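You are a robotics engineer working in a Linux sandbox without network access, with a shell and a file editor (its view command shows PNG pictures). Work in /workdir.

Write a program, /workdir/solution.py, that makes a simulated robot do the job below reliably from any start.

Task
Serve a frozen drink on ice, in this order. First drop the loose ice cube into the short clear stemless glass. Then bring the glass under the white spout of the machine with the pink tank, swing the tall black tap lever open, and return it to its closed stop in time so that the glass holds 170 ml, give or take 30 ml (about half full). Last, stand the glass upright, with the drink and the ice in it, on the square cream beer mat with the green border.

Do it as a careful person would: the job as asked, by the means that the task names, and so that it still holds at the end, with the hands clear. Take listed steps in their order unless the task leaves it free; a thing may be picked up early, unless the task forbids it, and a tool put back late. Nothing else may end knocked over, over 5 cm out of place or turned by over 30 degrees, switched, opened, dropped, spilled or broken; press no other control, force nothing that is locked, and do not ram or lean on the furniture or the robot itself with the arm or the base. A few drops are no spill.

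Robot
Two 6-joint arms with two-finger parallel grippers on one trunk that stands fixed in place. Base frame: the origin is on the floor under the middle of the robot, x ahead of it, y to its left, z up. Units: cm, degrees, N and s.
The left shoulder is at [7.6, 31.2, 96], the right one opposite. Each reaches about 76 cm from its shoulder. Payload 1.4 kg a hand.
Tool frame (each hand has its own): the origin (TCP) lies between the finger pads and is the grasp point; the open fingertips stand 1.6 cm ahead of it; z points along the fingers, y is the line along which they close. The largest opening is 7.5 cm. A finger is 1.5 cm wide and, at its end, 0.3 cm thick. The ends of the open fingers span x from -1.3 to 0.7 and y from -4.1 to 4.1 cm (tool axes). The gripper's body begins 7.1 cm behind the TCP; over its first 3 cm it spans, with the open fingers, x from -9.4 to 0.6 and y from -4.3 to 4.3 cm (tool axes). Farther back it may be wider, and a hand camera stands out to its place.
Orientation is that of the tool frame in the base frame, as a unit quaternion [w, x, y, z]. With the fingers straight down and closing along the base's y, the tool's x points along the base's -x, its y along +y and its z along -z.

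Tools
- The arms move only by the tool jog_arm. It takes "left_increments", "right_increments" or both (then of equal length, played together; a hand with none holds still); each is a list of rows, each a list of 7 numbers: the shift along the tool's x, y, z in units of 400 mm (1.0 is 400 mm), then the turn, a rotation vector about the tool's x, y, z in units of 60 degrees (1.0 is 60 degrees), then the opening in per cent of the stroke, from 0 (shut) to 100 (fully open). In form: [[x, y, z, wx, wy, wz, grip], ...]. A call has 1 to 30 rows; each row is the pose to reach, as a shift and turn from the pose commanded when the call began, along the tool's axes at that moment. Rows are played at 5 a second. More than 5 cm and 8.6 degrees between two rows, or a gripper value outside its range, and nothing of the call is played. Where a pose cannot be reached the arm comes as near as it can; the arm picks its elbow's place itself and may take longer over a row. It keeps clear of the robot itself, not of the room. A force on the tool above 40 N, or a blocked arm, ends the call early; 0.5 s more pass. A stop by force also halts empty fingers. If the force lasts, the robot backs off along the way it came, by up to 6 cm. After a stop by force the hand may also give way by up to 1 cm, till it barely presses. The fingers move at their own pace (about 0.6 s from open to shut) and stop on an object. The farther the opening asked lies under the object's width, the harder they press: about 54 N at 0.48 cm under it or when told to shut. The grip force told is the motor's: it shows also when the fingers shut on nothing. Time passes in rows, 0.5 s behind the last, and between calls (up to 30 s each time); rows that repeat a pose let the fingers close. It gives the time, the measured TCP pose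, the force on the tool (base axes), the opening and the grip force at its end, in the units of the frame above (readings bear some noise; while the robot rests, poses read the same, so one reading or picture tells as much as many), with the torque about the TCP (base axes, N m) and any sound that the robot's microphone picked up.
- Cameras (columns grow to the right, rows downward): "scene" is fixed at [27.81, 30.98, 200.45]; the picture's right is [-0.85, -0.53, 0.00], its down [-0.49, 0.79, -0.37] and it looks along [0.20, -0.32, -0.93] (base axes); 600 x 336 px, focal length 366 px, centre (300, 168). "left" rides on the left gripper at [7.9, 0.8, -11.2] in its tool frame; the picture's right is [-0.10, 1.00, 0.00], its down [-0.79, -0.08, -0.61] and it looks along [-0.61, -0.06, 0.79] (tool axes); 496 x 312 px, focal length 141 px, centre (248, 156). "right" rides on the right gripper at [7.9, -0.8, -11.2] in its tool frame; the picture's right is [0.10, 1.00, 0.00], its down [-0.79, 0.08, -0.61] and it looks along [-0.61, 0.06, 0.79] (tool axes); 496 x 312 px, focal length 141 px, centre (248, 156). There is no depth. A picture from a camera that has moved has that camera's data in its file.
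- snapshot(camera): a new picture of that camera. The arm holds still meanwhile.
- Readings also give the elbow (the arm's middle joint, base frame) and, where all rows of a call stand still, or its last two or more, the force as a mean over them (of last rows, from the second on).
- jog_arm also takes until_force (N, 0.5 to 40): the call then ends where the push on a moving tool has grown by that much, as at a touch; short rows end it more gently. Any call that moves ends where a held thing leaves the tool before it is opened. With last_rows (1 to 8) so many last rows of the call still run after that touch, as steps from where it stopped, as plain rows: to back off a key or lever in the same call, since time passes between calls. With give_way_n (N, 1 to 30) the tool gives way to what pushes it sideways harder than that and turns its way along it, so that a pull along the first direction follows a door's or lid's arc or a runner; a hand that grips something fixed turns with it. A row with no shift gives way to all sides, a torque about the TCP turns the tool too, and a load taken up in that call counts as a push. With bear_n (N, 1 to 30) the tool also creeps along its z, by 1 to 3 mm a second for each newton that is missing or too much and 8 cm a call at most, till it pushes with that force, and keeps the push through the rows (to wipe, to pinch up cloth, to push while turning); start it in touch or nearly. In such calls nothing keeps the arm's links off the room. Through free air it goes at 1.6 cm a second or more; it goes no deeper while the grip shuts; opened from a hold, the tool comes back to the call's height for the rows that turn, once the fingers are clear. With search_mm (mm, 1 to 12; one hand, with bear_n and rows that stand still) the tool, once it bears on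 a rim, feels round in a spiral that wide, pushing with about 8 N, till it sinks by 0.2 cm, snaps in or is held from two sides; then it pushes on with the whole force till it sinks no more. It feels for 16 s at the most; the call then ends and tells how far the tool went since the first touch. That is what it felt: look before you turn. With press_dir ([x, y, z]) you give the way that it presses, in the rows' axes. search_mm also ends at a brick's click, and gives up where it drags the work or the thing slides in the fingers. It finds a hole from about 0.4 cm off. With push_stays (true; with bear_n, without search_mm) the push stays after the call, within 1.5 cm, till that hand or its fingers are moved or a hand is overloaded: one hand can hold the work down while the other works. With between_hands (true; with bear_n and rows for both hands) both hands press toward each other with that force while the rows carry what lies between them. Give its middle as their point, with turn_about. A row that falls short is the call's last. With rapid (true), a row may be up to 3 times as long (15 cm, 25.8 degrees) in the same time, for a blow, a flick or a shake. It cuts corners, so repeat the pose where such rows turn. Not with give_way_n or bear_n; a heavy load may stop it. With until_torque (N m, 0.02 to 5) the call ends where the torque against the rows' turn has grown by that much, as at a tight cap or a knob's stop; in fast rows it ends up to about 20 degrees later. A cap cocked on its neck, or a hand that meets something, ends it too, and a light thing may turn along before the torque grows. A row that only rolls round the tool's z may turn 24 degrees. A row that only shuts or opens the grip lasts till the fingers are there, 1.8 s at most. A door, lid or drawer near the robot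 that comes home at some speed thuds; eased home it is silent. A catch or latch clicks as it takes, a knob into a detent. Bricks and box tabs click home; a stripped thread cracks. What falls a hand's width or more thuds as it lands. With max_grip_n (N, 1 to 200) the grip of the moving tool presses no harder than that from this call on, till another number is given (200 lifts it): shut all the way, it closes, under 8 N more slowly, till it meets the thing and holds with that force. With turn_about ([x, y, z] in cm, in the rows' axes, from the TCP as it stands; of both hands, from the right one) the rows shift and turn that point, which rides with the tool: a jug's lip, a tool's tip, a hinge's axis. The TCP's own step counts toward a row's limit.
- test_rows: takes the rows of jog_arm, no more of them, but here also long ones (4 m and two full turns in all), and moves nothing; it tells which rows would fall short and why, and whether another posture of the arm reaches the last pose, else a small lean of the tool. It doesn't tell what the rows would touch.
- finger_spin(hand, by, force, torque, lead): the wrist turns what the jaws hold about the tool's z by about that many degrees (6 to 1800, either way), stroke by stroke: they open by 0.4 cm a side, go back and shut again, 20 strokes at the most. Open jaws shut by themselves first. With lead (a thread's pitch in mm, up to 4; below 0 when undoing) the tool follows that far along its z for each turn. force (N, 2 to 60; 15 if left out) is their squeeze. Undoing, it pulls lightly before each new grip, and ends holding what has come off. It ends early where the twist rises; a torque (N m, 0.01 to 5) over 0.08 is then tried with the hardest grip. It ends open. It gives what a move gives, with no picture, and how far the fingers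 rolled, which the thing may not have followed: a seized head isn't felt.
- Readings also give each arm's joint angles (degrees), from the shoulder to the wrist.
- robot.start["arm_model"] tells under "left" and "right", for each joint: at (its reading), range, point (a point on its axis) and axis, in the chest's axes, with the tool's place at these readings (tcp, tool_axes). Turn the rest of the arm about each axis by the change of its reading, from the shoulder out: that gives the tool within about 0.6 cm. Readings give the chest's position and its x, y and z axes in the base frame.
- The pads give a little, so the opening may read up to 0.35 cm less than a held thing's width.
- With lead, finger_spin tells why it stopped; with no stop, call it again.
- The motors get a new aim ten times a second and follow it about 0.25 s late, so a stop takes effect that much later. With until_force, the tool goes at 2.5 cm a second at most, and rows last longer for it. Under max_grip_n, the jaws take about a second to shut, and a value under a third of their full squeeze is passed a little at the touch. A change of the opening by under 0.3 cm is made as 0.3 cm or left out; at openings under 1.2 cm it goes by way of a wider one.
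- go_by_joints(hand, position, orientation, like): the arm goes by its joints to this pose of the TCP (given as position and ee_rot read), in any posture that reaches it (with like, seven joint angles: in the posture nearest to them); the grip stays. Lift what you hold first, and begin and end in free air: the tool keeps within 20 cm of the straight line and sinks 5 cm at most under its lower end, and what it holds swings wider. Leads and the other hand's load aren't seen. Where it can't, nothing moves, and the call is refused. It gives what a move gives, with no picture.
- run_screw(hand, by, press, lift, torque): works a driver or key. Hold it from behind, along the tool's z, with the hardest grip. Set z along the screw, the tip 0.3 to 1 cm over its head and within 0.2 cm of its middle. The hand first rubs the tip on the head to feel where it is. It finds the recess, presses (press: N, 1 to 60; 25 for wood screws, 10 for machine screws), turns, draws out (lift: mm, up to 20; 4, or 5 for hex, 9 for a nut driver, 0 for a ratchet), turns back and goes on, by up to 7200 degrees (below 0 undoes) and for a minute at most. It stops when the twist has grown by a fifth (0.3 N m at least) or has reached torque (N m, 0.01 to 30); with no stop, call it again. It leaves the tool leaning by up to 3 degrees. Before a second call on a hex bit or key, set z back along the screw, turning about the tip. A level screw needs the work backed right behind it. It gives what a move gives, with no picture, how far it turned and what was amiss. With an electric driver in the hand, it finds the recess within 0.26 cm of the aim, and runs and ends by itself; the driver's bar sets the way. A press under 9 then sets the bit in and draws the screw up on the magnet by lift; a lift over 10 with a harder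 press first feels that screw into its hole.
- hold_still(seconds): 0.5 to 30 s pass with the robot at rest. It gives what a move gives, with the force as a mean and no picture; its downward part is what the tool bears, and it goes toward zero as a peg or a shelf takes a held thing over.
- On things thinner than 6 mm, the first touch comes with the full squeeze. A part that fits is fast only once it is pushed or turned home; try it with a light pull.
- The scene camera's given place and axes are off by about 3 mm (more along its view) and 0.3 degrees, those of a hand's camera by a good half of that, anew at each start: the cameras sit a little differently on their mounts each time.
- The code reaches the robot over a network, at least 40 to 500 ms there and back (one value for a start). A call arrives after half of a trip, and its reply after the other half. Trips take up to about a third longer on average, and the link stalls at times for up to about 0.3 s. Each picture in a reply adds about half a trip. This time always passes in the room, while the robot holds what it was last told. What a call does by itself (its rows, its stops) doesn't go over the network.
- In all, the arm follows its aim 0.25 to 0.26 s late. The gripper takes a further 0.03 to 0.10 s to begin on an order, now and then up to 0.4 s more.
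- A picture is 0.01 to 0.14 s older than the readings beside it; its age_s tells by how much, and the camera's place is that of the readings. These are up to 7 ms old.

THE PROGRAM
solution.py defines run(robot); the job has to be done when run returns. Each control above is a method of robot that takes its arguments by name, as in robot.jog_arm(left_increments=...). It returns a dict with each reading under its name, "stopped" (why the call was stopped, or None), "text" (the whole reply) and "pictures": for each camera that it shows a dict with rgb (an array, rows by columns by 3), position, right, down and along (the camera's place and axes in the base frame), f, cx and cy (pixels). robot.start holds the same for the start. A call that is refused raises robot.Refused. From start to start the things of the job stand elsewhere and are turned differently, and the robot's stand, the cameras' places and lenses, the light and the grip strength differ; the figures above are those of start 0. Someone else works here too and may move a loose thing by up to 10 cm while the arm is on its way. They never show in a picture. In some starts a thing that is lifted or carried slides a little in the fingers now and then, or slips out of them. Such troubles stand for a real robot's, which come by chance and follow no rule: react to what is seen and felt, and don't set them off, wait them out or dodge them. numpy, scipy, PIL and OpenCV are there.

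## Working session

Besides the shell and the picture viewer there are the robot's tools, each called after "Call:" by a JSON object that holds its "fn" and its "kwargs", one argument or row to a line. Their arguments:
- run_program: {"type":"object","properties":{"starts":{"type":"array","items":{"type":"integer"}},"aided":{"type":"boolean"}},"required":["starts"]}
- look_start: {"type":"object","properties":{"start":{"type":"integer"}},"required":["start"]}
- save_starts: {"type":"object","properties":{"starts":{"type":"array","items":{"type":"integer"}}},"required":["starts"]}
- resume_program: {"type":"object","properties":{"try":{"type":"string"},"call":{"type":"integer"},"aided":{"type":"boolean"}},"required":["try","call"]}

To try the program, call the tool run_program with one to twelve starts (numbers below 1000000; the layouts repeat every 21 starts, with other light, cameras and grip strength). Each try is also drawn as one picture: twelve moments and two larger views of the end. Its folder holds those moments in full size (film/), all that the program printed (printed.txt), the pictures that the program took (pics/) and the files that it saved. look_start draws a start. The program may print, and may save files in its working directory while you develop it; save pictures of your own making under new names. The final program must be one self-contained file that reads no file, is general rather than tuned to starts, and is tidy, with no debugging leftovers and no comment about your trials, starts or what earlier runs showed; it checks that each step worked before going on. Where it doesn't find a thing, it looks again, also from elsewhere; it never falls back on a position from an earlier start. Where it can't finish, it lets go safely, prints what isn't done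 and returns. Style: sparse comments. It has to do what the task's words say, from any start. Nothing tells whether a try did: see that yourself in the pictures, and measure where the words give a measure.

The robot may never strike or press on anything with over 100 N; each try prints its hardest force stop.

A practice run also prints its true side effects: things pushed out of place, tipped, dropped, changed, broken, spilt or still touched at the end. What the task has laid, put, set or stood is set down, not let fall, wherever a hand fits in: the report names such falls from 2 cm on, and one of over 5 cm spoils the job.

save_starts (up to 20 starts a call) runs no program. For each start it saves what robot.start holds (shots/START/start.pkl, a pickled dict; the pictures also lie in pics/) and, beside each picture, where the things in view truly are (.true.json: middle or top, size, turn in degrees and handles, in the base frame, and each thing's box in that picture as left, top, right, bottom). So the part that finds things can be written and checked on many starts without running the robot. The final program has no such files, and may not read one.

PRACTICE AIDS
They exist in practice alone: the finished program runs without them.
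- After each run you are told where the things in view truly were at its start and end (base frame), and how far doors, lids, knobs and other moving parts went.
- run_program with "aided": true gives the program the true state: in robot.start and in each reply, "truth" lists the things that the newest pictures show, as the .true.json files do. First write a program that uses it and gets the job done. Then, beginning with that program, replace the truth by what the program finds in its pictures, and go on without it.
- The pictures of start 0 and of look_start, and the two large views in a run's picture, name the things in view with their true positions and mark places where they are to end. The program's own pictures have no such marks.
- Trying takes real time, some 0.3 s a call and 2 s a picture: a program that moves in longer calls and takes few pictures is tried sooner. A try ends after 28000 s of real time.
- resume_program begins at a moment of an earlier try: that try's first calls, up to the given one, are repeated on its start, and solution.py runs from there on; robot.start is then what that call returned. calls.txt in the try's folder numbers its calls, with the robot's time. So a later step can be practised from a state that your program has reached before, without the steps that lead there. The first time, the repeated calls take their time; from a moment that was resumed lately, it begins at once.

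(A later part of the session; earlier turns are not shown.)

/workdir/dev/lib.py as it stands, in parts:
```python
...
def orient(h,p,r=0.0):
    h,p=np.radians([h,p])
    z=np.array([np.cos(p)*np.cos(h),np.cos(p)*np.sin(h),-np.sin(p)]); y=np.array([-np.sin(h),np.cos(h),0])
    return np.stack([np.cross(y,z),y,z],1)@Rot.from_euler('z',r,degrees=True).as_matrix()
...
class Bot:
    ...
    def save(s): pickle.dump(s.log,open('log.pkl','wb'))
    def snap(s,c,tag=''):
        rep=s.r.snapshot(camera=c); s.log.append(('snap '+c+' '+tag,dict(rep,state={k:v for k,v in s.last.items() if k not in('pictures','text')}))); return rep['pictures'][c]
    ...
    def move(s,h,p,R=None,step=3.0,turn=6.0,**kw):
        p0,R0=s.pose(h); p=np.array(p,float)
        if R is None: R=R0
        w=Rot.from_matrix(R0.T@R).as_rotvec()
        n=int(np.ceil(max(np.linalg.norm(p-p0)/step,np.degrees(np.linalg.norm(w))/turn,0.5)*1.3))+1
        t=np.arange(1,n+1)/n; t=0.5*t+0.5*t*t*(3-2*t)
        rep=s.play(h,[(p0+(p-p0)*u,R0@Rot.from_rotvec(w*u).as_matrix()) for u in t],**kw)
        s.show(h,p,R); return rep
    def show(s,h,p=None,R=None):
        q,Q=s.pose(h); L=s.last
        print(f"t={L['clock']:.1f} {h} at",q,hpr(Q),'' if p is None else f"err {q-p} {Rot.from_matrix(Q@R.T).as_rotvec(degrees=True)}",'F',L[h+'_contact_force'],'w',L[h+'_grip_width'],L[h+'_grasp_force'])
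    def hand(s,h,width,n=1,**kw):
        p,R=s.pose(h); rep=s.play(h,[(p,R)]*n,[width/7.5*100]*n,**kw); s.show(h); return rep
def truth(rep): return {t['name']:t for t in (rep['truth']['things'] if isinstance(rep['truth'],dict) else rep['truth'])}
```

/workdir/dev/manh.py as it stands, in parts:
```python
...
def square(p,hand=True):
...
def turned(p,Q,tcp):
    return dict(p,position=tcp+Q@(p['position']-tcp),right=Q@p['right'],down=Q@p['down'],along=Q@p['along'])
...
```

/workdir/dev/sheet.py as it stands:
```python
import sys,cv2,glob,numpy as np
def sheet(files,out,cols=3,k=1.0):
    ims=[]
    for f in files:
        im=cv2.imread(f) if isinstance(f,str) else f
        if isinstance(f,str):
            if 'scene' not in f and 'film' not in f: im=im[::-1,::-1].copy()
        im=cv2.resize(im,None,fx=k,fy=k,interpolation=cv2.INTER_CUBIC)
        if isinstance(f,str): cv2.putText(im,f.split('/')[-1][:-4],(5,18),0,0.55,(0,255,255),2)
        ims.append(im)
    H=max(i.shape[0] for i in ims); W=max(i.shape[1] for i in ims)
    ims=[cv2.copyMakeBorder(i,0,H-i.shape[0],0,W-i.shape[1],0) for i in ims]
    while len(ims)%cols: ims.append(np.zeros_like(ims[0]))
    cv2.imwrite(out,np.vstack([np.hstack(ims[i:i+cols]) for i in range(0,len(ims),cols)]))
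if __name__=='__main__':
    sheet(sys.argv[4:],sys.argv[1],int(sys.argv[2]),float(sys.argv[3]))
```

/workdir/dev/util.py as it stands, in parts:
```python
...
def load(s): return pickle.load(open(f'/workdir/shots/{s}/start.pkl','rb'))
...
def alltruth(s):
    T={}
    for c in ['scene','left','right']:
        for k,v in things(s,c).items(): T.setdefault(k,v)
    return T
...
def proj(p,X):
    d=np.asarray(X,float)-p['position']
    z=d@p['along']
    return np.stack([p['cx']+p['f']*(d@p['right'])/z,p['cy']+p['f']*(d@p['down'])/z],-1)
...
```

View /workdir/out/a.png

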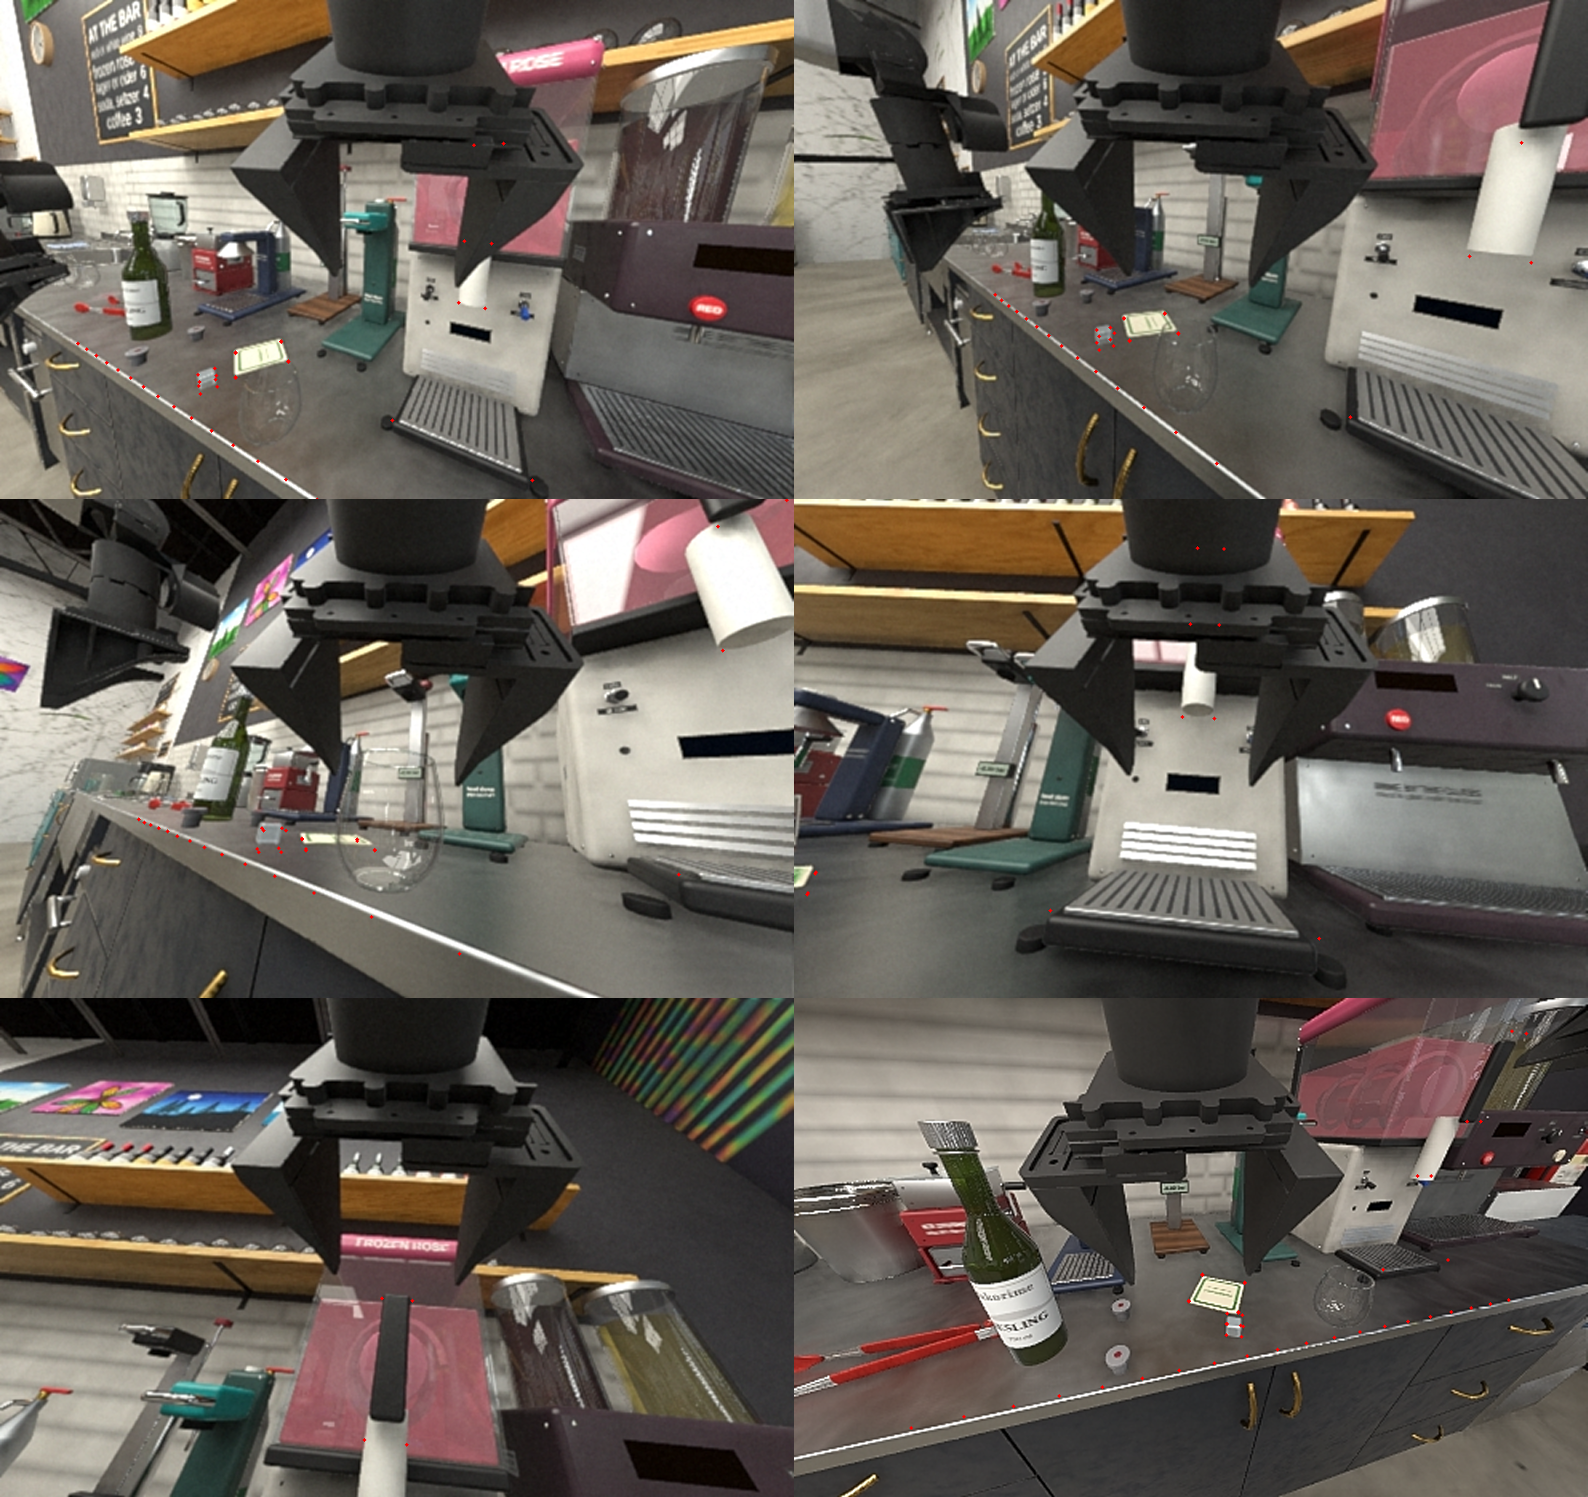

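```bash
cd /workdir/dev; cat > gl.py <<'E'
from util import *
from lib import *
from manh import square,turned
from scipy.interpolate import PchipInterpolator as PI
PROF=PI([0,0.6,1.5,2.5,3.5,5,6.5,8,9.2],[2.05,2.55,3.17,3.56,3.78,3.77,3.54,3.25,3.08])
def field(rgb,sig=0.9,bright=0.7,k=2.0):
    g=np.sqrt(rgb.astype(np.float32).mean(2)+4)
    g=cv2.GaussianBlur(g,(0,0),sig)
    xx=cv2.Sobel(g,-1,2,0,ksize=3); yy=cv2.Sobel(g,-1,0,2,ksize=3); xy=cv2.Sobel(g,-1,1,1,ksize=3)
    A=(xx-yy)+2j*xy; T=xx+yy; m=np.abs(A)
    noise=np.percentile(m,30)
    s=np.clip(T/(m+1e-6),-1,1); s=np.where(s>0,s,s*bright)
    return (A*s/(m+k*noise)).astype(np.complex64)
def outline(C,bases):
    z=np.r_[np.linspace(0.15,1.5,6),np.linspace(1.9,9.0,20)]; r=PROF(z); dr=PROF(z,1)
    d=C-bases; D=np.hypot(d[:,0],d[:,1])[:,None]; a=np.arctan2(d[:,1],d[:,0])[:,None]
    cs=(r-dr*(z-d[:,2:]))/D; ok=abs(cs)<1; ph=np.arccos(np.clip(cs,-1,1))
    t=np.linspace(0,2*np.pi,36,endpoint=False)
    P=[];N=[];W=[]
    for s in(1,-1):
        c,sn=np.cos(a+s*ph),np.sin(a+s*ph)
        P.append(np.stack([r*c,r*sn,z+0*c],-1)); N.append(np.stack([c,sn,-dr+0*c],-1))
        W.append(ok*np.minimum(np.linalg.norm(np.gradient(P[-1],axis=1),axis=2),1.5))
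    for rr,zz,w in((3.08,9.15,0.35),(2.05,0.35,0.1)):
        p=np.stack([rr*np.cos(t),rr*np.sin(t),zz+0*t],-1); tg=np.stack([-np.sin(t),np.cos(t),0*t],-1)
        P.append(np.broadcast_to(p,(len(d),36,3))); N.append(np.cross(p-d[:,None],tg)); W.append(np.full((len(d),36),w))
    return np.concatenate(P,1)+bases[:,None],np.concatenate(N,1),np.concatenate(W,1)
def sample(F,uv):
    u=(uv-0.5).astype(np.float32)
    o=cv2.remap(np.dstack([F.real,F.imag]),u[...,0],u[...,1],cv2.INTER_LINEAR)
    return o[...,0]+1j*o[...,1]
def gscore(p,F,bases):
    out=[]
    for i in range(0,len(bases),4000):
        P,N,W=outline(p['position'],bases[i:i+4000])
        n=N@p['right']+1j*(N@p['down']); n=n*n/(abs(n)**2+1e-9)
        out.append(((sample(F,proj(p,P))*n.conj()).real*W).sum(1)/W.sum(1))
    return np.concatenate(out)
def grid(*ax): return np.stack(np.meshgrid(*ax,indexing='ij'),-1).reshape(-1,len(ax))
if __name__=='__main__':
    import time,sys
    G=grid(np.arange(47,76,0.3),np.arange(-30,45,0.3),[90.0])
    res=[]
    for s in range(40):
        p=load(s)['pictures']['scene']; Q=square(p,False)[0]; p=turned(p,Q,p['position'])
        g=np.array(alltruth(s)['juice glass']['centre']); t0=time.time()
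        o=[]
        for kw in [dict(),dict(bright=0.0),dict(sig=0.7,bright=.3),dict(sig=1.2,bright=.3)]:
            sc=gscore(p,field(p['rgb'],**kw),G); near=np.hypot(*(G[:,:2]-g[:2]).T)<2.5
            o.append((round(sc[near].max(),2),round(sc[~near].max(),2)))
        print(s,p['position'].round(),Rot.from_matrix(Q).as_rotvec(degrees=True),G[near][sc[near].argmax()][:2]-g[:2],np.array(o).ravel(),round(time.time()-t0,1),flush=True)
E
python3 gl.py
```

```text
0 [ 28.  31. 200.] [-0.01 -0.34  0.18] [-0.1  0.2] [0.39 0.34 0.36 0.23 0.36 0.26 0.39 0.25] 2.3
1 [ 52. -85. 135.] [-0.22  0.16  0.11] [-0.4 -2.2] [0.16 0.3  0.16 0.26 0.17 0.25 0.15 0.29] 2.2
2 [ 83.  67. 142.] [-0.08 -0.34 -0.1 ] [0.4 0.3] [0.52 0.25 0.52 0.25 0.52 0.24 0.5  0.25] 2.3
3 [ 79.  70. 143.] [-0.1  -0.26 -0.01] [0.1 0.1] [0.39 0.17 0.39 0.14 0.36 0.13 0.4  0.16] 2.4
4 [ 70.  79. 134.] [0.43 0.19 0.13] [-0.3  0.1] [0.69 0.28 0.7  0.24 0.65 0.24 0.71 0.29] 2.5
5 [ 24. -10. 190.] [-0.35  0.15  0.03] [0.1 0.1] [0.32 0.36 0.26 0.26 0.27 0.31 0.28 0.32] 2.3
6 [ 46.  -9. 193.] [ 0.16 -0.03 -0.01] [-0.3  0.2] [0.7  0.39 0.64 0.32 0.61 0.33 0.66 0.36] 2.3
7 [ 66.  75. 142.] [ 0.1  -0.03 -0.14] [-0.1 -0.1] [0.46 0.3  0.47 0.23 0.46 0.25 0.46 0.29] 2.0
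8 [ 81.  68. 139.] [0.23 0.15 0.13] [-0.2  0. ] [0.44 0.17 0.42 0.16 0.4  0.13 0.43 0.16] 2.6
9 [ 43. -78. 141.] [-0.09 -0.03 -0.03] [-0.2 -0.7] [0.31 0.25 0.28 0.19 0.28 0.2  0.3  0.22] 2.0
10 [ 26.  21. 189.] [ 0.21  0.22 -0.27] [0.2 0.3] [0.42 0.37 0.37 0.29 0.37 0.31 0.4  0.34] 2.4
11 [ 58. -78. 134.] [0.43 0.08 0.03] [-0.1  0.7] [0.41 0.34 0.4  0.31 0.37 0.29 0.43 0.35] 2.5
12 [ 87.  64. 140.] [-0.07  0.08 -0.4 ] [-0.1 -0.6] [0.38 0.24 0.38 0.2  0.37 0.19 0.35 0.21] 2.3
13 [ 91.  64. 142.] [-0.34  0.2   0.31] [-0.1 -0.2] [0.52 0.23 0.52 0.19 0.5  0.2  0.52 0.23] 2.8
14 [ 64. -76. 138.] [-0.05 -0.22  0.21] [-0.1  0. ] [0.53 0.27 0.45 0.25 0.46 0.25 0.51 0.26] 2.7
15 [ 58. -79. 137.] [-0.47 -0.04  0.07] [-0.1 -0.2] [0.5  0.38 0.48 0.3  0.43 0.33 0.54 0.37] 2.6
16 [ 27. -12. 190.] [0.15 0.21 0.31] [ 0.1 -0.4] [0.42 0.41 0.41 0.28 0.39 0.32 0.43 0.34] 2.7
17 [ 33.  17. 191.] [ 0.1   0.01 -0.05] [0.1 0.1] [0.42 0.38 0.42 0.3  0.42 0.3  0.41 0.33] 1.9
18 [ 42.  -1. 194.] [ 0.13 -0.05  0.46] [-0.1 -0.2] [0.39 0.41 0.39 0.33 0.38 0.32 0.4  0.35] 2.0
19 [ 13.  12. 200.] [ 0.12  0.06 -0.09] [0.3 0.3] [0.33 0.36 0.25 0.23 0.25 0.27 0.32 0.31] 2.5
20 [ 76. 108. 150.] [-0.08 -0.04  0.02] [-0.1  0.5] [0.56 0.28 0.56 0.23 0.54 0.23 0.55 0.27] 2.3
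21 [ 20. -16. 196.] [-0.11  0.18  0.2 ] [-0.7 -0.1] [0.47 0.36 0.46 0.3  0.43 0.32 0.5  0.34] 2.5
22 [ 27.   5. 192.] [-0.11 -0.12  0.09] [ 0.2 -0.1] [0.4  0.39 0.3  0.33 0.33 0.35 0.33 0.36] 1.9
23 [ 76.  73. 137.] [-0.1  -0.07 -0.33] [-0.5 -0.6] [0.57 0.26 0.54 0.22 0.53 0.19 0.57 0.26] 2.4
24 [ 93.  62. 140.] [ 0.03  0.1  -0.04] [-0.5  0.1] [0.59 0.22 0.6  0.17 0.53 0.16 0.63 0.23] 2.3
25 [ 80.  74. 139.] [0.06 0.4  0.27] [-0.   0.1] [0.45 0.18 0.46 0.15 0.42 0.13 0.5  0.2 ] 2.4
26 [ 33.  13. 192.] [-0.17  0.21 -0.24] [0.1 0.1] [0.46 0.38 0.43 0.34 0.41 0.34 0.46 0.35] 2.0
27 [ 51.   8. 194.] [ 0.06 -0.02  0.19] [-0.  -0.4] [0.65 0.34 0.56 0.23 0.58 0.25 0.63 0.31] 2.0
28 [ 42. -76. 142.] [-0.18  0.18 -0.02] [0.2 0.5] [0.27 0.22 0.27 0.19 0.25 0.18 0.27 0.21] 2.0
29 [ 22.  -8. 189.] [ 0.07 -0.12 -0.03] [-0.2  0.3] [0.43 0.35 0.39 0.27 0.38 0.29 0.41 0.3 ] 1.9
30 [ 55. -75. 147.] [ 0.05 -0.18  0.  ] [-0.5  0.5] [0.65 0.26 0.65 0.21 0.62 0.23 0.67 0.22] 2.5
31 [ 42.  30. 189.] [0.29 0.11 0.01] [-0.4  0.3] [0.46 0.39 0.36 0.32 0.37 0.34 0.39 0.34] 2.0
32 [ 38.  29. 187.] [ 0.26 -0.    0.  ] [-0.4  0.4] [0.38 0.4  0.35 0.33 0.37 0.34 0.36 0.36] 1.8
33 [ 35. -75. 143.] [-0.1  -0.05 -0.08] [-0.4 -0.9] [0.34 0.23 0.28 0.2  0.31 0.18 0.28 0.22] 2.4
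34 [ 65. -78. 134.] [-0.03 -0.34 -0.37] [-0.1 -0.2] [0.55 0.24 0.52 0.21 0.48 0.21 0.58 0.25] 2.6
35 [ 73.  72. 140.] [-0.01 -0.01 -0.09] [-0.1 -0.9] [0.57 0.21 0.56 0.18 0.53 0.16 0.55 0.21] 2.8
36 [ 86.  70. 141.] [-0.31 -0.3   0.01] [-0.4 -0.2] [0.61 0.22 0.61 0.17 0.61 0.18 0.56 0.19] 2.5
37 [ 68. -23. 187.] [-0.48 -0.04 -0.2 ] [0.7 0.2] [0.56 0.44 0.43 0.36 0.49 0.37 0.49 0.41] 2.3
38 [ 69. 106. 156.] [-0.16 -0.1   0.07] [-0.2 -1.1] [0.25 0.24 0.17 0.19 0.2  0.2  0.18 0.23] 1.9
39 [ 95.  67. 138.] [ 0.19  0.29 -0.29] [-0.1  0.4] [0.57 0.24 0.5  0.21 0.51 0.2  0.52 0.24] 2.0
```

```bash
cd /workdir; cat > dev/lib2.py <<'E'
from lib import *
from manh import square,turned
from gl import *
from scipy.optimize import minimize
class Bot2(Bot):
    def __init__(s,robot):
        super().__init__(robot); s.E={h:np.eye(3) for h in('left','right')}; s.t={h:np.zeros(3) for h in s.E}
    def pose(s,h):
        p,R=super().pose(h); return p+s.t[h],R@s.E[h]
    def play(s,h,poses,grips=None,**kw):
        E=s.E[h]; t=s.t[h]; s.E[h]=np.eye(3); s.t[h]=np.zeros(3)
        try: return super().play(h,[(p-t,R@E.T) for p,R in poses],grips,**kw)
        finally: s.E[h]=E; s.t[h]=t
    def look(s,h,tag=''):
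        p=s.snap(h,tag); P,R=Bot.pose(s,h); Q=square(p)[0]; s.E[h]=R.T@Q@R
        v=turned(p,Q,P); v['position']=v['position']+s.t[h]
        print('  look',h,Rot.from_matrix(s.E[h]).as_rotvec(degrees=True))
        return v
    def settle(s,h,p,R,tol=0.25,n=4):
        for i in range(n):
            q,Q=s.pose(h)
            if np.linalg.norm(q-p)<tol: break
            s.move(h,p,R)
def fit_glass(v,c,span=2.5):
    F=field(v['rgb'])
    d=c-v['position']; d[2]=0; d/=np.linalg.norm(d); A=np.array([d,[-d[1],d[0],0],[0,0,1]])
    G=c+grid(np.arange(-span-1,span+1.01,0.5),np.arange(-span,span+.01,0.2),np.arange(-1.4,1.41,0.2))@A
    sc=gscore(v,F,G); b=G[sc.argmax()]
    G=b+grid(np.arange(-.6,.61,0.1),np.arange(-.2,.21,0.04),np.arange(-.3,.31,0.05))@A
    sc=gscore(v,F,G); print('  glass',G[sc.argmax()],sc.max())
    return G[sc.argmax()]
E
cat > solution.py <<'E'
import sys; sys.path.insert(0,'/workdir/dev')
from lib2 import *
def hv(h): return np.array([np.cos(np.radians(h)),np.sin(np.radians(h)),0])
def run(robot):
    b=Bot2(robot); T=truth(robot.start)
    g=np.array(T['juice glass']['centre']); g[2]=90; ice=np.array(T['ice cube']['centre'])
    try:
        b.move('right',[32,-30,105],orient(0,70))
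        h='left'
        b.move(h,[32,30,105],orient(0,70))
        hd=-22; R=orient(hd,60)
        b.move(h,ice-R[:,2]*10+[0,0,3],R); b.look(h)
        b.hand(h,5.0)
        b.move(h,ice-R[:,2]*4,R); b.look(h)
        b.move(h,ice+[0,0,1.2],R,step=1.5); b.look(h)
        b.move(h,ice+[0,0,-1.0],R,step=0.3,until_force=6); print(b.last['text']); b.look(h)
        p,_=b.pose(h); b.move(h,p+[0,0,0.3],R); 
        b.hand(h,0,max_grip_n=20); b.look(h)
        b.move(h,ice+[0,0,12],R); b.look(h)
        hd=-38; R=orient(hd,50)
        b.move(h,g+[0,0,13],R); b.look(h)
        b.move(h,g+[0,0,11],R,step=1); v=b.look(h); b.snap('scene')
        b.hand(h,4.0); print(b.last['text']); b.look(h)
        b.move(h,g+[0,0,15]-hv(hd)*8,R); b.look(h)
        b.move(h,[35,20,108],orient(-20,60))
        h='right'
        hd=np.degrees(np.arctan2(g[1]+30,g[0]-6)); d=hv(hd); R=orient(hd,22)
        b.move(h,g-d*12+[0,0,16],orient(hd,35)); g1=fit_glass(b.look(h),g)
        b.move(h,g1-d*8+[0,0,10],R); g1=fit_glass(b.look(h),g1)
        b.move(h,g1-d*4+[0,0,9.5],R); g1=fit_glass(b.look(h),g1,1)
        b.settle(h,g1-d*4+[0,0,9.5],R); g1=fit_glass(b.look(h),g1,1)
        b.move(h,g1+[0,0,9.3],R,step=1); g1=fit_glass(b.look(h),g1,1)
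        for z in [8.6,8.0,7.5]:
            b.move(h,g1+[0,0,z],R,step=0.5); g1=fit_glass(b.look(h),g1,1)
            b.hand(h,0,max_grip_n=15); g1=fit_glass(b.look(h),g1,1); print('rel',b.pose(h)[0]-g1)
            if z>7.5: b.hand(h,7.5)
        b.snap('scene')
    finally: b.save()
E
```

```text
(no output)
```

Call:
{"fn": "run_program", "kwargs": {
  "starts": [2],
  "aided": true
}}

```text
start 2: the program ran to its end; ended at 80 s after 51 calls; force stops 0; side effects: juice glass is still touched; picture: runs/005_start2/film.png
truly, at the start (base frame, cm): ice cube middle [50.9, 15.0, 91.2], turned 158.0 degrees; juice glass middle [49.6, -3.6, 94.6], turned -113.0 degrees; beer mat middle [60.9, 14.2, 90.1], turned 58.0 degrees; wine valve stopper middle [48.4, 33.0, 91.5], turned 90.0 degrees; finished riesling bottle middle [55.0, 45.0, 105.1], turned -90.0 degrees; frozen drink machine stir switch middle [66.3, -21.5, 109.4], turned to -20.0 degrees (shut -20.0, open 20.0); lid middle [55.0, 45.0, 119.5], turned -90.0 degrees; tongs middle [55.5, 65.3, 91.5], turned 100.0 degrees; mixer cabinet left door middle [48.9, 28.7, 47.0], turned to 0.0 degrees (shut 0.0, open 100.0); frozen drink tap middle [59.2, -29.0, 126.5], turned to -0.0 degrees (shut 0.0, open 35.0)
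truly, at the end (base frame, cm): ice cube middle [49.9, -4.3, 91.7], turned 120.0 degrees; juice glass middle [49.6, -4.0, 94.6], turned -115.0 degrees; beer mat middle [60.9, 14.2, 90.1], turned 58.0 degrees; wine valve stopper middle [48.4, 33.0, 91.5], turned 90.0 degrees; frozen drink machine stir switch middle [66.3, -21.5, 109.4], turned to -20.0 degrees (shut -20.0, open 20.0); wine valve stopper middle [58.4, 33.0, 91.5], turned 90.0 degrees; finished riesling bottle middle [55.0, 45.0, 105.1], turned -90.0 degrees; lid middle [55.0, 45.0, 119.5], turned -90.0 degrees; soda carbonator head middle [75.8, -3.0, 120.9], slid to 0.12 (shut 0.0, open 4.0); soda carbonator middle [80.2, -3.0, 108.0], turned -90.0 degrees; frozen drink tap middle [59.2, -29.0, 126.5], turned to -0.0 degrees (shut 0.0, open 35.0); frozen drink machine middle [77.0, -29.0, 117.3], turned -90.0 degrees
truly, parts that move: frozen drink machine stir switch turns from -20 (shut) to 20 (open) degrees: -20 at the start, -20 to -20 on the way, -20 at the end; mixer cabinet left door turns from 0 (shut) to 100 (open) degrees: 0 at the start, 0 to 0 on the way, 0 at the end; frozen drink tap turns from 0 (shut) to 35 (open) degrees: -0 at the start, -0 to -0 on the way, -0 at the end; glass froster frost button slides from 0 (shut) to 3 (open) mm: -0 at the start, -0 to -0 on the way, -0 at the end; soda carbonator head slides from 0 (shut) to 40 (open) mm: 1.2 at the start, 1.2 to 1.2 on the way, 1.2 at the end; wine dispenser red wine button slides from 0 (shut) to 3 (open) mm: -0 at the start, -0 to -0 on the way, -0 at the end; frozen drink machine chill switch turns from -20 (shut) to 20 (open) degrees: -20 at the start, -20 to -20 on the way, -20 at the end; wine vacuum pump head slides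 from 0 (shut) to 40 (open) mm: 0.2 at the start, 0.2 to 0.2 on the way, 0.2 at the end
19.57  59.22  -0.02] err [-0.07 -0.09  0.23] [-0.29 -0.73  0.43] F [-0.2, 1.0, -1.7] w 3.94 0.1
t=47.4 right at [ 39.37 -10.01 106.42] [30.93 34.58  0.01] err [ 0.03 -0.19  0.42] [ 0.22 -0.36 -0.26] F [-0.1, 0.0, 2.3] w 7.49 0.2
  look right [0.42 1.63 0.87]
  glass [49.42 -3.5  90.6 ] 0.36323010673453454
t=50.5 right at [ 42.47  -7.63 100.68] [31.28 21.98  0.04] err [-0.11  0.02  0.08] [0.04 0.   0.08] F [-1.9, -0.6, 3.1] w 7.49 0.1
  look right [0.28 1.8  0.85]
  glass [49.16 -3.65 90.65] 0.3104053982086815
t=53.4 right at [45.49 -5.74 99.36] [31.43 22.74  0.07] err [-0.24 -0.02 -0.79] [-0.33  0.67  0.23] F [-3.5, -2.8, 0.1] w 7.49 0.1
  look right [0.37 1.71 0.65]
  glass [49.16 -3.65 90.75] 0.3516474760887229
t=55.8 right at [ 45.92  -5.6  100.31] [31.35 21.92 -0.02] err [0.19 0.12 0.06] [ 0.03 -0.08  0.15] F [0.2, 1.2, 0.5] w 7.49 0.1
  look right [0.1  1.87 0.67]
  glass [49.14 -3.81 90.75] 0.3114597069963976
t=59.0 right at [ 49.05  -3.96 100.27] [31.09 21.68 -0.1 ] err [-0.09 -0.15  0.22] [ 0.08 -0.32 -0.1 ] F [-6.0, -2.9, -1.0] w 7.49 0.0
  look right [0.19 1.82 0.64]
  glass [49.08 -3.9  90.75] 0.36086724525654823
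t=61.8 right at [49.25 -3.74 99.82] [31.11 21.54 -0.09] err [0.17 0.16 0.47] [ 0.16 -0.44 -0.08] F [-5.5, -3.5, -0.4] w 7.49 0.0
  look right [0.27 2.08 0.73]
  glass [48.93 -3.85 90.7 ] 0.3323325422300134
t=64.6 right at [49.25 -3.75 99.77] [30.93 21.98 -0.08]  F [-1.6, -1.5, -0.5] w 6.56 14.3
  look right [0.32 2.17 0.69]
  glass [49.1  -3.93 90.75] 0.2983585918091502
rel [0.15 0.18 9.02]
t=67.1 right at [49.25 -3.74 99.77] [30.9  22.06 -0.14]  F [-1.7, 0.2, 0.2] w 7.46 0.1
t=68.9 right at [49.16 -3.75 98.83] [31.45 21.96  0.01] err [0.06 0.18 0.08] [ 0.03 -0.03  0.26] F [1.1, 1.7, 0.9] w 7.46 0.0
  look right [0.05 1.87 0.64]
  glass [49.19 -3.87 90.75] 0.316112502035614
t=71.6 right at [49.11 -3.78 98.69] [31.7  21.46  0.18]  F [-2.0, -0.9, -0.8] w 6.94 15.4
  look right [0.06 1.98 0.72]
  glass [49.12 -3.77 90.85] 0.26820721761844835
rel [-0.01 -0.01  7.84]
t=73.8 right at [49.11 -3.76 98.69] [31.66 21.57  0.25]  F [-2.1, -1.3, 0.7] w 7.46 0.0
t=75.1 right at [49.11 -3.72 98.35] [31.15 22.07 -0.12] err [-0.01  0.05 -0.  ] [-0.14 -0.   -0.05] F [-2.3, -2.1, 0.7] w 7.46 0.1
  look right [0.12 2.06 0.86]
  glass [48.97 -3.73 90.7 ] 0.3585329082148857
t=77.7 right at [49.12 -3.71 98.35] [31.13 22.06  0.05]  F [-0.6, -0.8, 1.4] w 7.07 13.3
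  look right [0.07 1.99 0.8 ]
  glass [49.06 -3.86 90.7 ] 0.3419025950636593
rel [0.06 0.15 7.65]
```

```bash
cd /workdir; R=runs/005_start2; grep -v -E "^(right|left|chest)_|^chest|joints allow" $R/printed.txt | head -34 | cut -c1-220; python3 dev/sheet.py out/a.png 3 1 $(ls $R/pics/*left.png| grep -v 000_) $(ls $R/pics/*right.png| tail -2) $(ls $R/pics/*scene.png| tail -1)
```

```text
t=2.5 right at [ 31.88 -30.14 104.48] [ 0.09 70.66 -0.13] err [-0.12 -0.14 -0.52] [-0.13  0.66  0.09] F [-0.9, 0.5, -3.0] w 7.49 0.1
t=5.2 left at [ 32.18  30.05 104.63] [-0.09 70.66  0.13] err [ 0.18  0.05 -0.37] [ 0.13  0.66 -0.09] F [2.5, 1.2, 0.0] w 7.49 0.0
t=8.1 left at [ 45.63  17.01 103.39] [-21.18  60.09   0.17] err [-0.63  0.14  0.53] [0.2  0.02 0.82] F [-6.0, 1.7, -4.4] w 7.49 0.0
  look left [ 0.51 -2.03 -1.58]
t=10.4 left at [ 45.64  16.96 103.38] [-20.6   58.02  -1.18]  F [-3.7, 1.3, -2.7] w 4.99 0.1
t=12.5 left at [49.61 15.66 95.31] [-21.76  58.51  -0.23] err [ 0.56 -0.09  0.65] [-0.77 -1.3   0.24] F [0.5, 0.4, 2.7] w 4.99 0.0
  look left [ 0.37 -1.99 -1.63]
t=15.1 left at [50.48 15.05 91.81] [-21.95  61.08   0.09] err [-0.42  0.05 -0.59] [0.49 0.96 0.05] F [-3.9, 1.8, -0.4] w 4.99 0.0
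  look left [ 0.36 -1.81 -1.66]
STOP stopped in row 4 (left hand): the force on the tool changed by as much as was asked; the commanded pose now lies on the row's line, as far along as the tool got
t=17.7 left at [50.72 15.04 91.66] [-22.04  61.01   0.16] err [-0.18  0.04  1.46] [ 0.53  0.88 -0.04] F [-2.2, -0.4, -1.2] w 4.99 0.0
clock: 17.7
stopped in row 4 (left hand): the force on the tool changed by as much as was asked; the commanded pose now lies on the row's line, as far along as the tool got
  look left [ 0.47 -1.89 -1.59]
t=19.9 left at [50.87 15.11 91.6 ] [-22.07  60.22   0.08] err [ 0.15  0.07 -0.36] [ 0.16  0.18 -0.07] F [9.0, -2.8, 0.7] w 4.99 0.0
t=22.9 left at [50.8  15.04 91.61] [-22.45  60.19   0.06]  F [9.1, -2.3, 0.7] w 2.34 17.5
  look left [ 0.36 -1.78 -1.52]
t=26.2 left at [ 50.67  15.05 104.  ] [-21.99  59.27   0.27] err [-0.23  0.05  0.8 ] [-0.02 -0.78  0.01] F [-6.8, 2.7, -3.8] w 2.34 17.6
  look left [ 0.46 -1.95 -1.67]
t=30.1 left at [ 49.57  -3.61 103.07] [-38.11  49.97  -0.48] err [-0.03 -0.01  0.07] [-0.4   0.27 -0.11] F [-9.9, 8.6, -6.2] w 2.34 17.1
  look left [ 0.25 -1.59 -1.35]
t=33.0 left at [49.73 -3.68 99.82] [-38.09  51.26  -0.08] err [ 0.13 -0.08 -1.18] [ 0.71  1.04 -0.09] F [7.0, -5.6, 3.0] w 2.34 16.9
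  look left [ 0.36 -1.48 -1.24]
t=36.8 left at [49.72 -3.6  99.68] [-38.1   51.73  -0.14]  F [0.8, -0.2, 1.3] w 3.94 0.0
clock: 36.8
  look left [ 0.27 -1.55 -1.23]
t=39.8 left at [ 43.5    1.03 105.56] [-38.32  48.67   0.26] err [ 0.2  -0.3   0.56] [-0.62 -1.2  -0.32] F [8.0, -4.6, 4.7] w 3.94 0.0
  look left [ 0.35 -1.63 -1.36]
t=44.0 left at [ 34.93  19.91 108.23] [-19.57  59.22  -0.02] err [-0.07 -0.09  0.23] [-0.29 -0.73  0.43] F [-0.2, 1.0, -1.7] w 3.94 0.1
t=47.4 right at [ 39.37 -10.01 106.42] [30.93 34.58  0.01] err [ 0.03 -0.19  0.42] [ 0.22 -0.36 -0.26] F [-0.1, 0.0, 2.3] w 7.49 0.2
  look right [0.42 1.63 0.87]
  glass [49.42 -3.5  90.6 ] 0.36323010673453454
t=50.5 right at [ 42.47  -7.63 100.68] [31.28 21.98  0.04] err [-0.11  0.02  0.08] [0.04 0.   0.08] F [-1.9, -0.6, 3.1] w 7.49 0.1
  look right [0.28 1.8  0.85]
```

View /workdir/out/a.png

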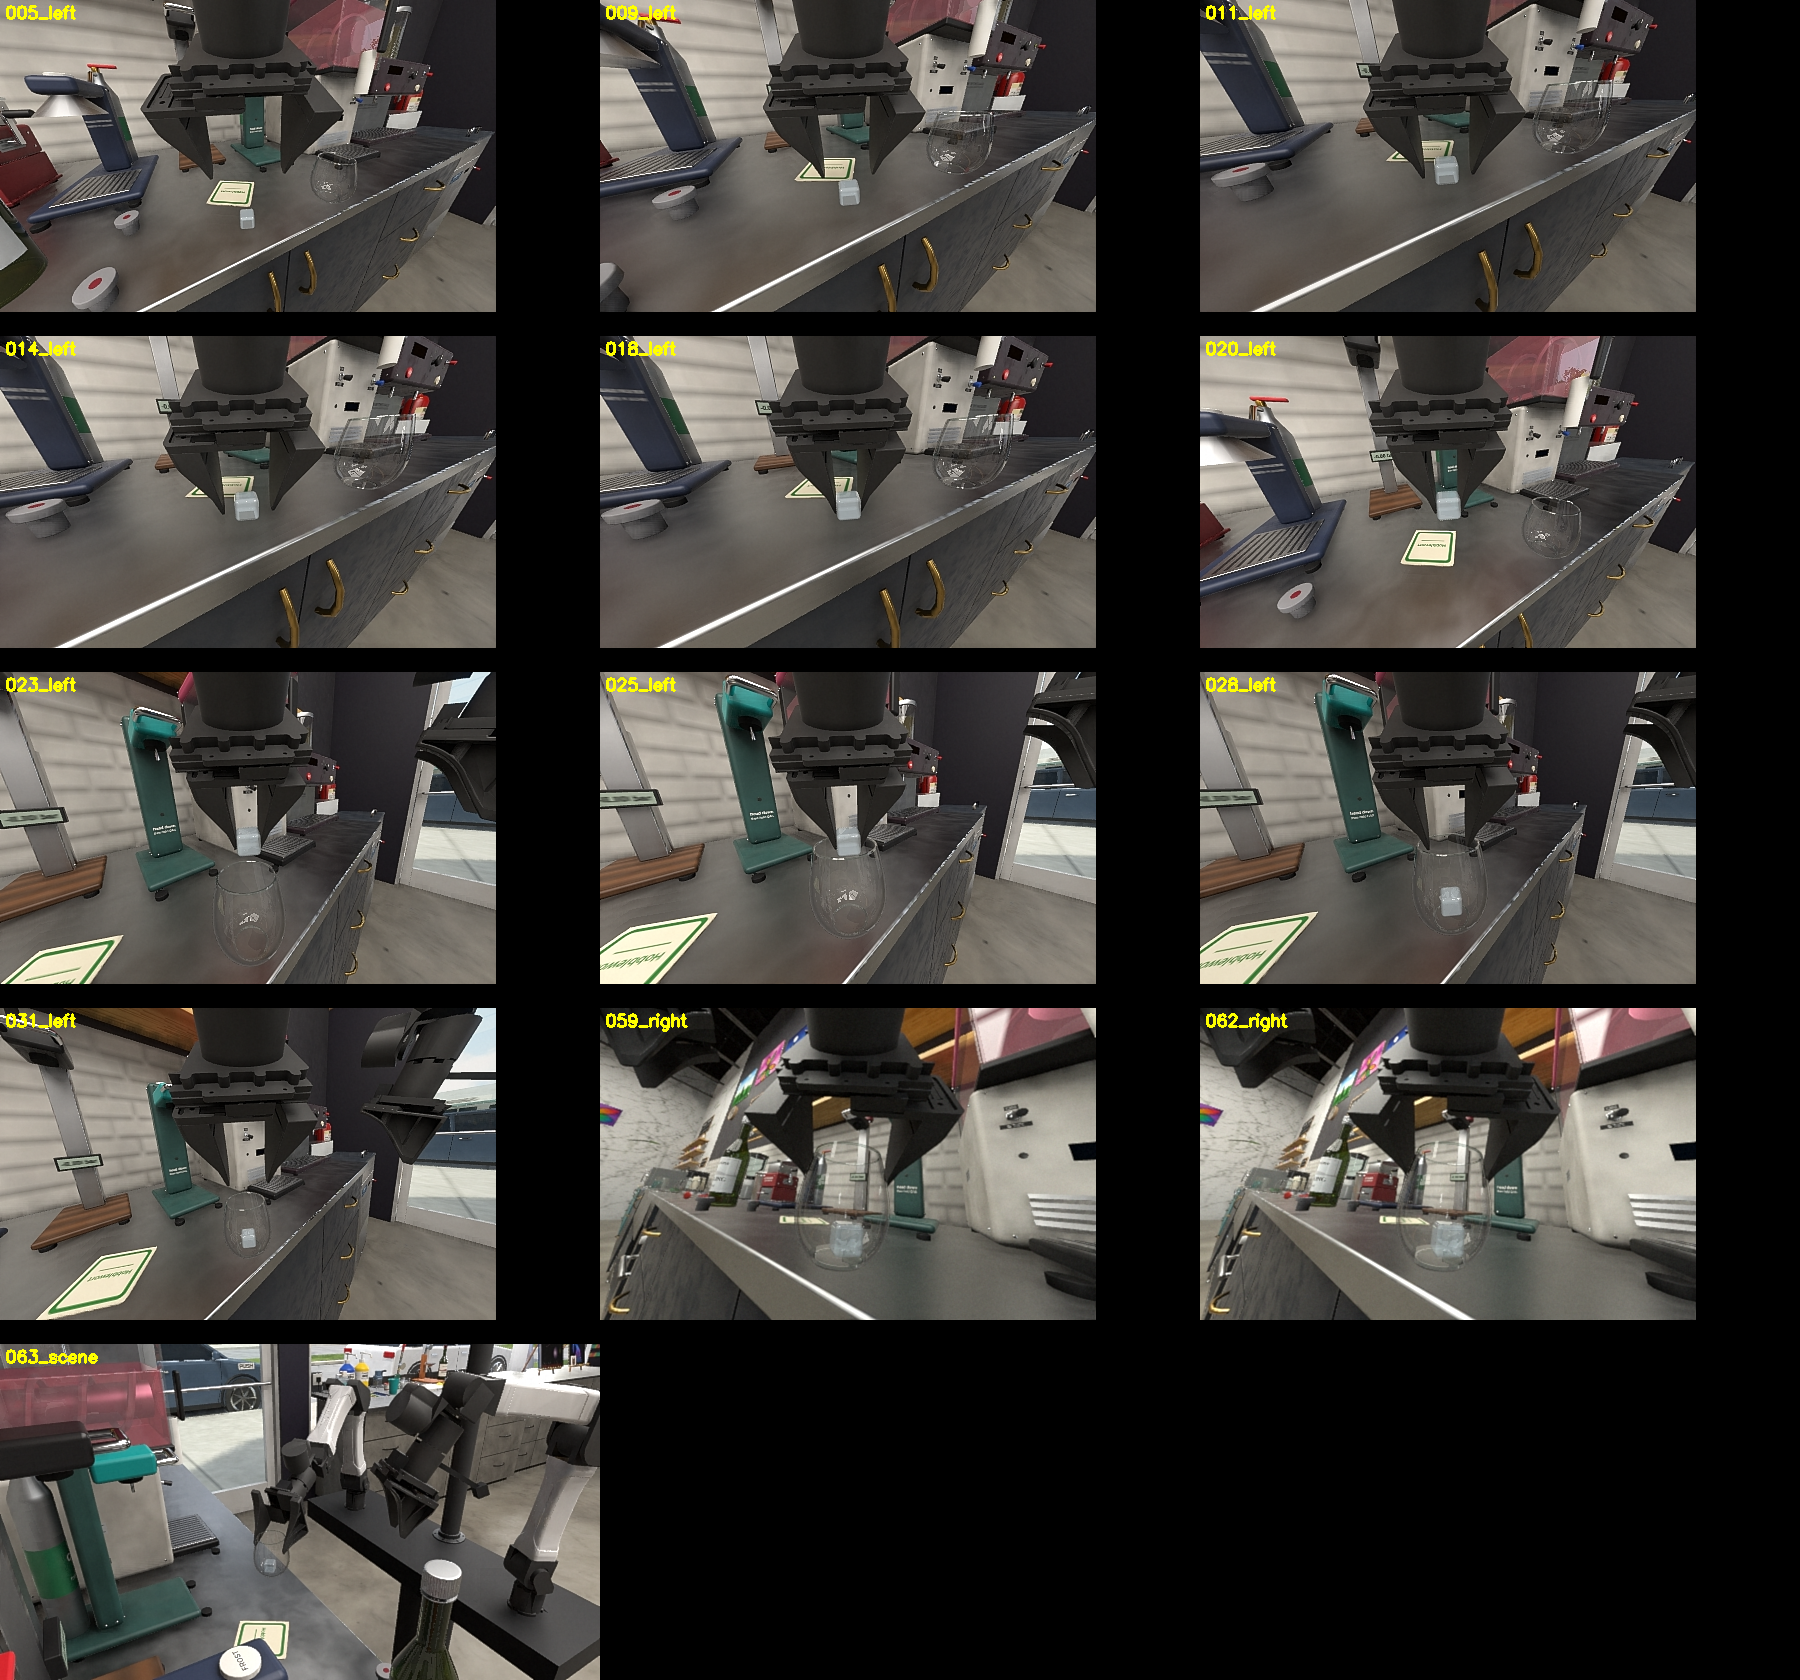

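```bash
cd /workdir; tail -4 runs/005_start2/calls.txt; cat > solution.py <<'E'
import sys; sys.path.insert(0,'/workdir/dev')
from lib2 import *
def hv(h): return np.array([np.cos(np.radians(h)),np.sin(np.radians(h)),0])
def tr(b,c='scene'):
    b.snap(c); T=truth(b.log[-1][1]); print('   truth',[(n,T[n]['centre'],T[n].get('tilt'),T[n].get('now')) for n in ('juice glass','ice cube','frozen drink tap') if n in T]); return T
def run(robot):
    b=Bot2(robot); ty=-29
    try:
        h='right'; b.grip[h]=0; b.t[h][2]=-0.7; b.look(h)
        b.hand(h,0,max_grip_n=30)
        p,R=b.pose(h)
        b.move(h,p+[0,0,6],R,step=1); v=b.look(h); q,_=b.pose(h); fit_glass(v,q-[0,0,7.6],1); tr(b)
        R=orient(0,22)
        b.move(h,[50,ty,104],R,step=2,turn=3); v=b.look(h); q,_=b.pose(h); fit_glass(v,q-[0,0,7.6],1)
        b.move(h,[61,ty,103],R,step=1.5); v=b.look(h); q,_=b.pose(h); fit_glass(v,q-[0,0,7.6],1); tr(b,h)
        for i in range(7):
            q,_=b.pose(h); b.play(h,[(q-[0,0,0.2],R),(q-[0,0,0.45],R)]); b.show(h)
        v=b.look(h); q,_=b.pose(h); fit_glass(v,q-[0,0,7.6],1); tr(b,h)
    finally: b.save()
E
```

```text
48 75.6 s snapshot
49 77.7 s jog_arm
50 78.1 s snapshot
51 79.3 s snapshot
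```

Call:
{"fn": "resume_program", "kwargs": {
  "try": "runs/005_start2",
  "call": 49,
  "aided": true
}}

```text
start 2: the program ran to its end; ended at 107 s after 19 calls; force stops 0; side effects: juice glass is still touched; juice glass does not stay where it was left; ice does not stay where it was left; picture: runs/006_start2/film.png
truly, at the start (base frame, cm): ice cube middle [50.9, 15.0, 91.2], turned 158.0 degrees; juice glass middle [49.6, -3.6, 94.6], turned -113.0 degrees; beer mat middle [60.9, 14.2, 90.1], turned 58.0 degrees; wine valve stopper middle [48.4, 33.0, 91.5], turned 90.0 degrees; finished riesling bottle middle [55.0, 45.0, 105.1], turned -90.0 degrees; frozen drink machine stir switch middle [66.3, -21.5, 109.4], turned to -20.0 degrees (shut -20.0, open 20.0); lid middle [55.0, 45.0, 119.5], turned -90.0 degrees; tongs middle [55.5, 65.3, 91.5], turned 100.0 degrees; mixer cabinet left door middle [48.9, 28.7, 47.0], turned to 0.0 degrees (shut 0.0, open 100.0); frozen drink tap middle [59.2, -29.0, 126.5], turned to -0.0 degrees (shut 0.0, open 35.0)
truly, at the end (base frame, cm): ice cube middle [61.3, -29.6, 95.0], turned -166.0 degrees; juice glass middle [61.3, -29.1, 97.9], turned -147.0 degrees; beer mat middle [60.9, 14.2, 90.1], turned 58.0 degrees; frozen drink machine stir switch middle [66.3, -21.5, 109.4], turned to -20.0 degrees (shut -20.0, open 20.0); frozen drink machine middle [77.0, -29.0, 117.3], turned -90.0 degrees; wine valve stopper middle [48.4, 33.0, 91.5], turned 90.0 degrees; frozen drink tap middle [59.2, -29.0, 126.5], turned to -0.0 degrees (shut 0.0, open 35.0); wine dispenser red wine button middle [67.3, -55.5, 113.8], slid to -0.0 (shut 0.0, open 0.3); finished riesling bottle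 middle [55.0, 45.0, 105.1], turned -90.0 degrees; lid middle [55.0, 45.0, 119.5], turned -90.0 degrees; soda carbonator middle [80.2, -3.0, 108.0], turned -90.0 degrees; soda carbonator head middle [75.8, -3.0, 120.9], slid to 0.12 (shut 0.0, open 4.0)
truly, parts that move: frozen drink machine stir switch turns from -20 (shut) to 20 (open) degrees: -20 at the start, -20 to -20 on the way, -20 at the end; mixer cabinet left door turns from 0 (shut) to 100 (open) degrees: 0 at the start, 0 to 0 on the way, 0 at the end; frozen drink tap turns from 0 (shut) to 35 (open) degrees: -0 at the start, -0 to -0 on the way, -0 at the end; glass froster frost button slides from 0 (shut) to 3 (open) mm: -0 at the start, -0 to -0 on the way, -0 at the end; soda carbonator head slides from 0 (shut) to 40 (open) mm: 1.2 at the start, 1.2 to 1.2 on the way, 1.2 at the end; wine vacuum pump head slides from 0 (shut) to 40 (open) mm: 0.2 at the start, 0.2 to 0.2 on the way, 0.2 at the end; wine dispenser red wine button slides from 0 (shut) to 3 (open) mm: -0 at the start, -0 to -0 on the way, -0 at the end
  look right [0.35 2.02 0.7 ]
t=80.4 right at [49.14 -3.77 97.66] [30.97 22.03 -0.18]  F [-2.2, -0.8, 0.4] w 7.04 27.0
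t=83.1 right at [ 48.79  -4.12 101.11] [30.99 25.88 -0.16] err [-0.35 -0.35 -2.55] [-1.96  3.31  0.01] F [0.4, 0.2, -3.8] w 7.04 27.7
  look right [0.14 1.9  0.7 ]
  glass [48.5  -4.22 93.56] 0.26309907792881343
   truth [('juice glass', [48.9, -4.4, 98.0], 4, None), ('ice cube', [49.1, -4.8, 95.1], 89, None), ('frozen drink tap', [59.2, -29.0, 126.5], None, -0.0)]
t=89.3 right at [ 49.99 -28.64 104.21] [ 0.15 21.85  1.36] err [-0.01  0.36  0.21] [ 1.36 -0.15  0.15] F [1.8, 0.1, -2.2] w 7.04 27.1
  look right [-0.04  1.78  0.93]
  glass [ 49.79 -28.61  96.56] 0.29188777492605356
t=93.5 right at [ 60.72 -29.02 103.57] [-0.07 21.16  0.59] err [-0.28 -0.02  0.57] [ 0.59 -0.84 -0.07] F [-5.3, 0.2, -2.1] w 7.04 27.6
  look right [-0.1   1.8   1.12]
  glass [ 60.52 -28.95  96.12] 0.39450938707157857
   truth [('juice glass', [61.1, -28.9, 100.6], 1, None), ('ice cube', [61.2, -29.3, 97.7], 89, None), ('frozen drink tap', [59.2, -29.0, 126.5], None, -0.0)]
t=96.6 right at [ 60.69 -29.17 103.18] [-0.18 22.25 -0.13]  F [-4.6, 0.0, -3.7] w 7.04 27.3
t=98.0 right at [ 60.77 -29.15 103.19] [-0.27 22.   -0.06]  F [-1.2, 0.0, 0.6] w 7.04 27.5
t=99.3 right at [ 60.78 -29.12 102.85] [ 0.14 21.91 -0.07]  F [0.0, 0.1, -0.6] w 7.04 27.6
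t=100.7 right at [ 60.78 -29.19 102.29] [ 0.05 22.16 -0.01]  F [-2.6, 0.2, 1.3] w 7.04 27.0
t=102.0 right at [ 60.83 -29.18 102.02] [-0.02 22.   -0.1 ]  F [-1.2, 1.4, -0.5] w 7.04 27.3
t=103.3 right at [ 60.9  -29.18 101.44] [ 0.05 22.   -0.01]  F [0.3, 0.5, 0.6] w 7.04 27.4
t=104.7 right at [ 60.92 -29.21 100.95] [ 0.05 22.   -0.01]  F [2.0, -0.1, 1.4] w 7.04 26.8
  look right [-0.07  1.8   1.05]
  glass [ 60.72 -29.22  93.25] 0.26041325493204925
   truth [('juice glass', [61.3, -29.1, 97.9], 0, None), ('ice cube', [61.3, -29.6, 95.0], 90, None), ('frozen drink tap', [59.2, -29.0, 126.5], None, -0.0)]
```

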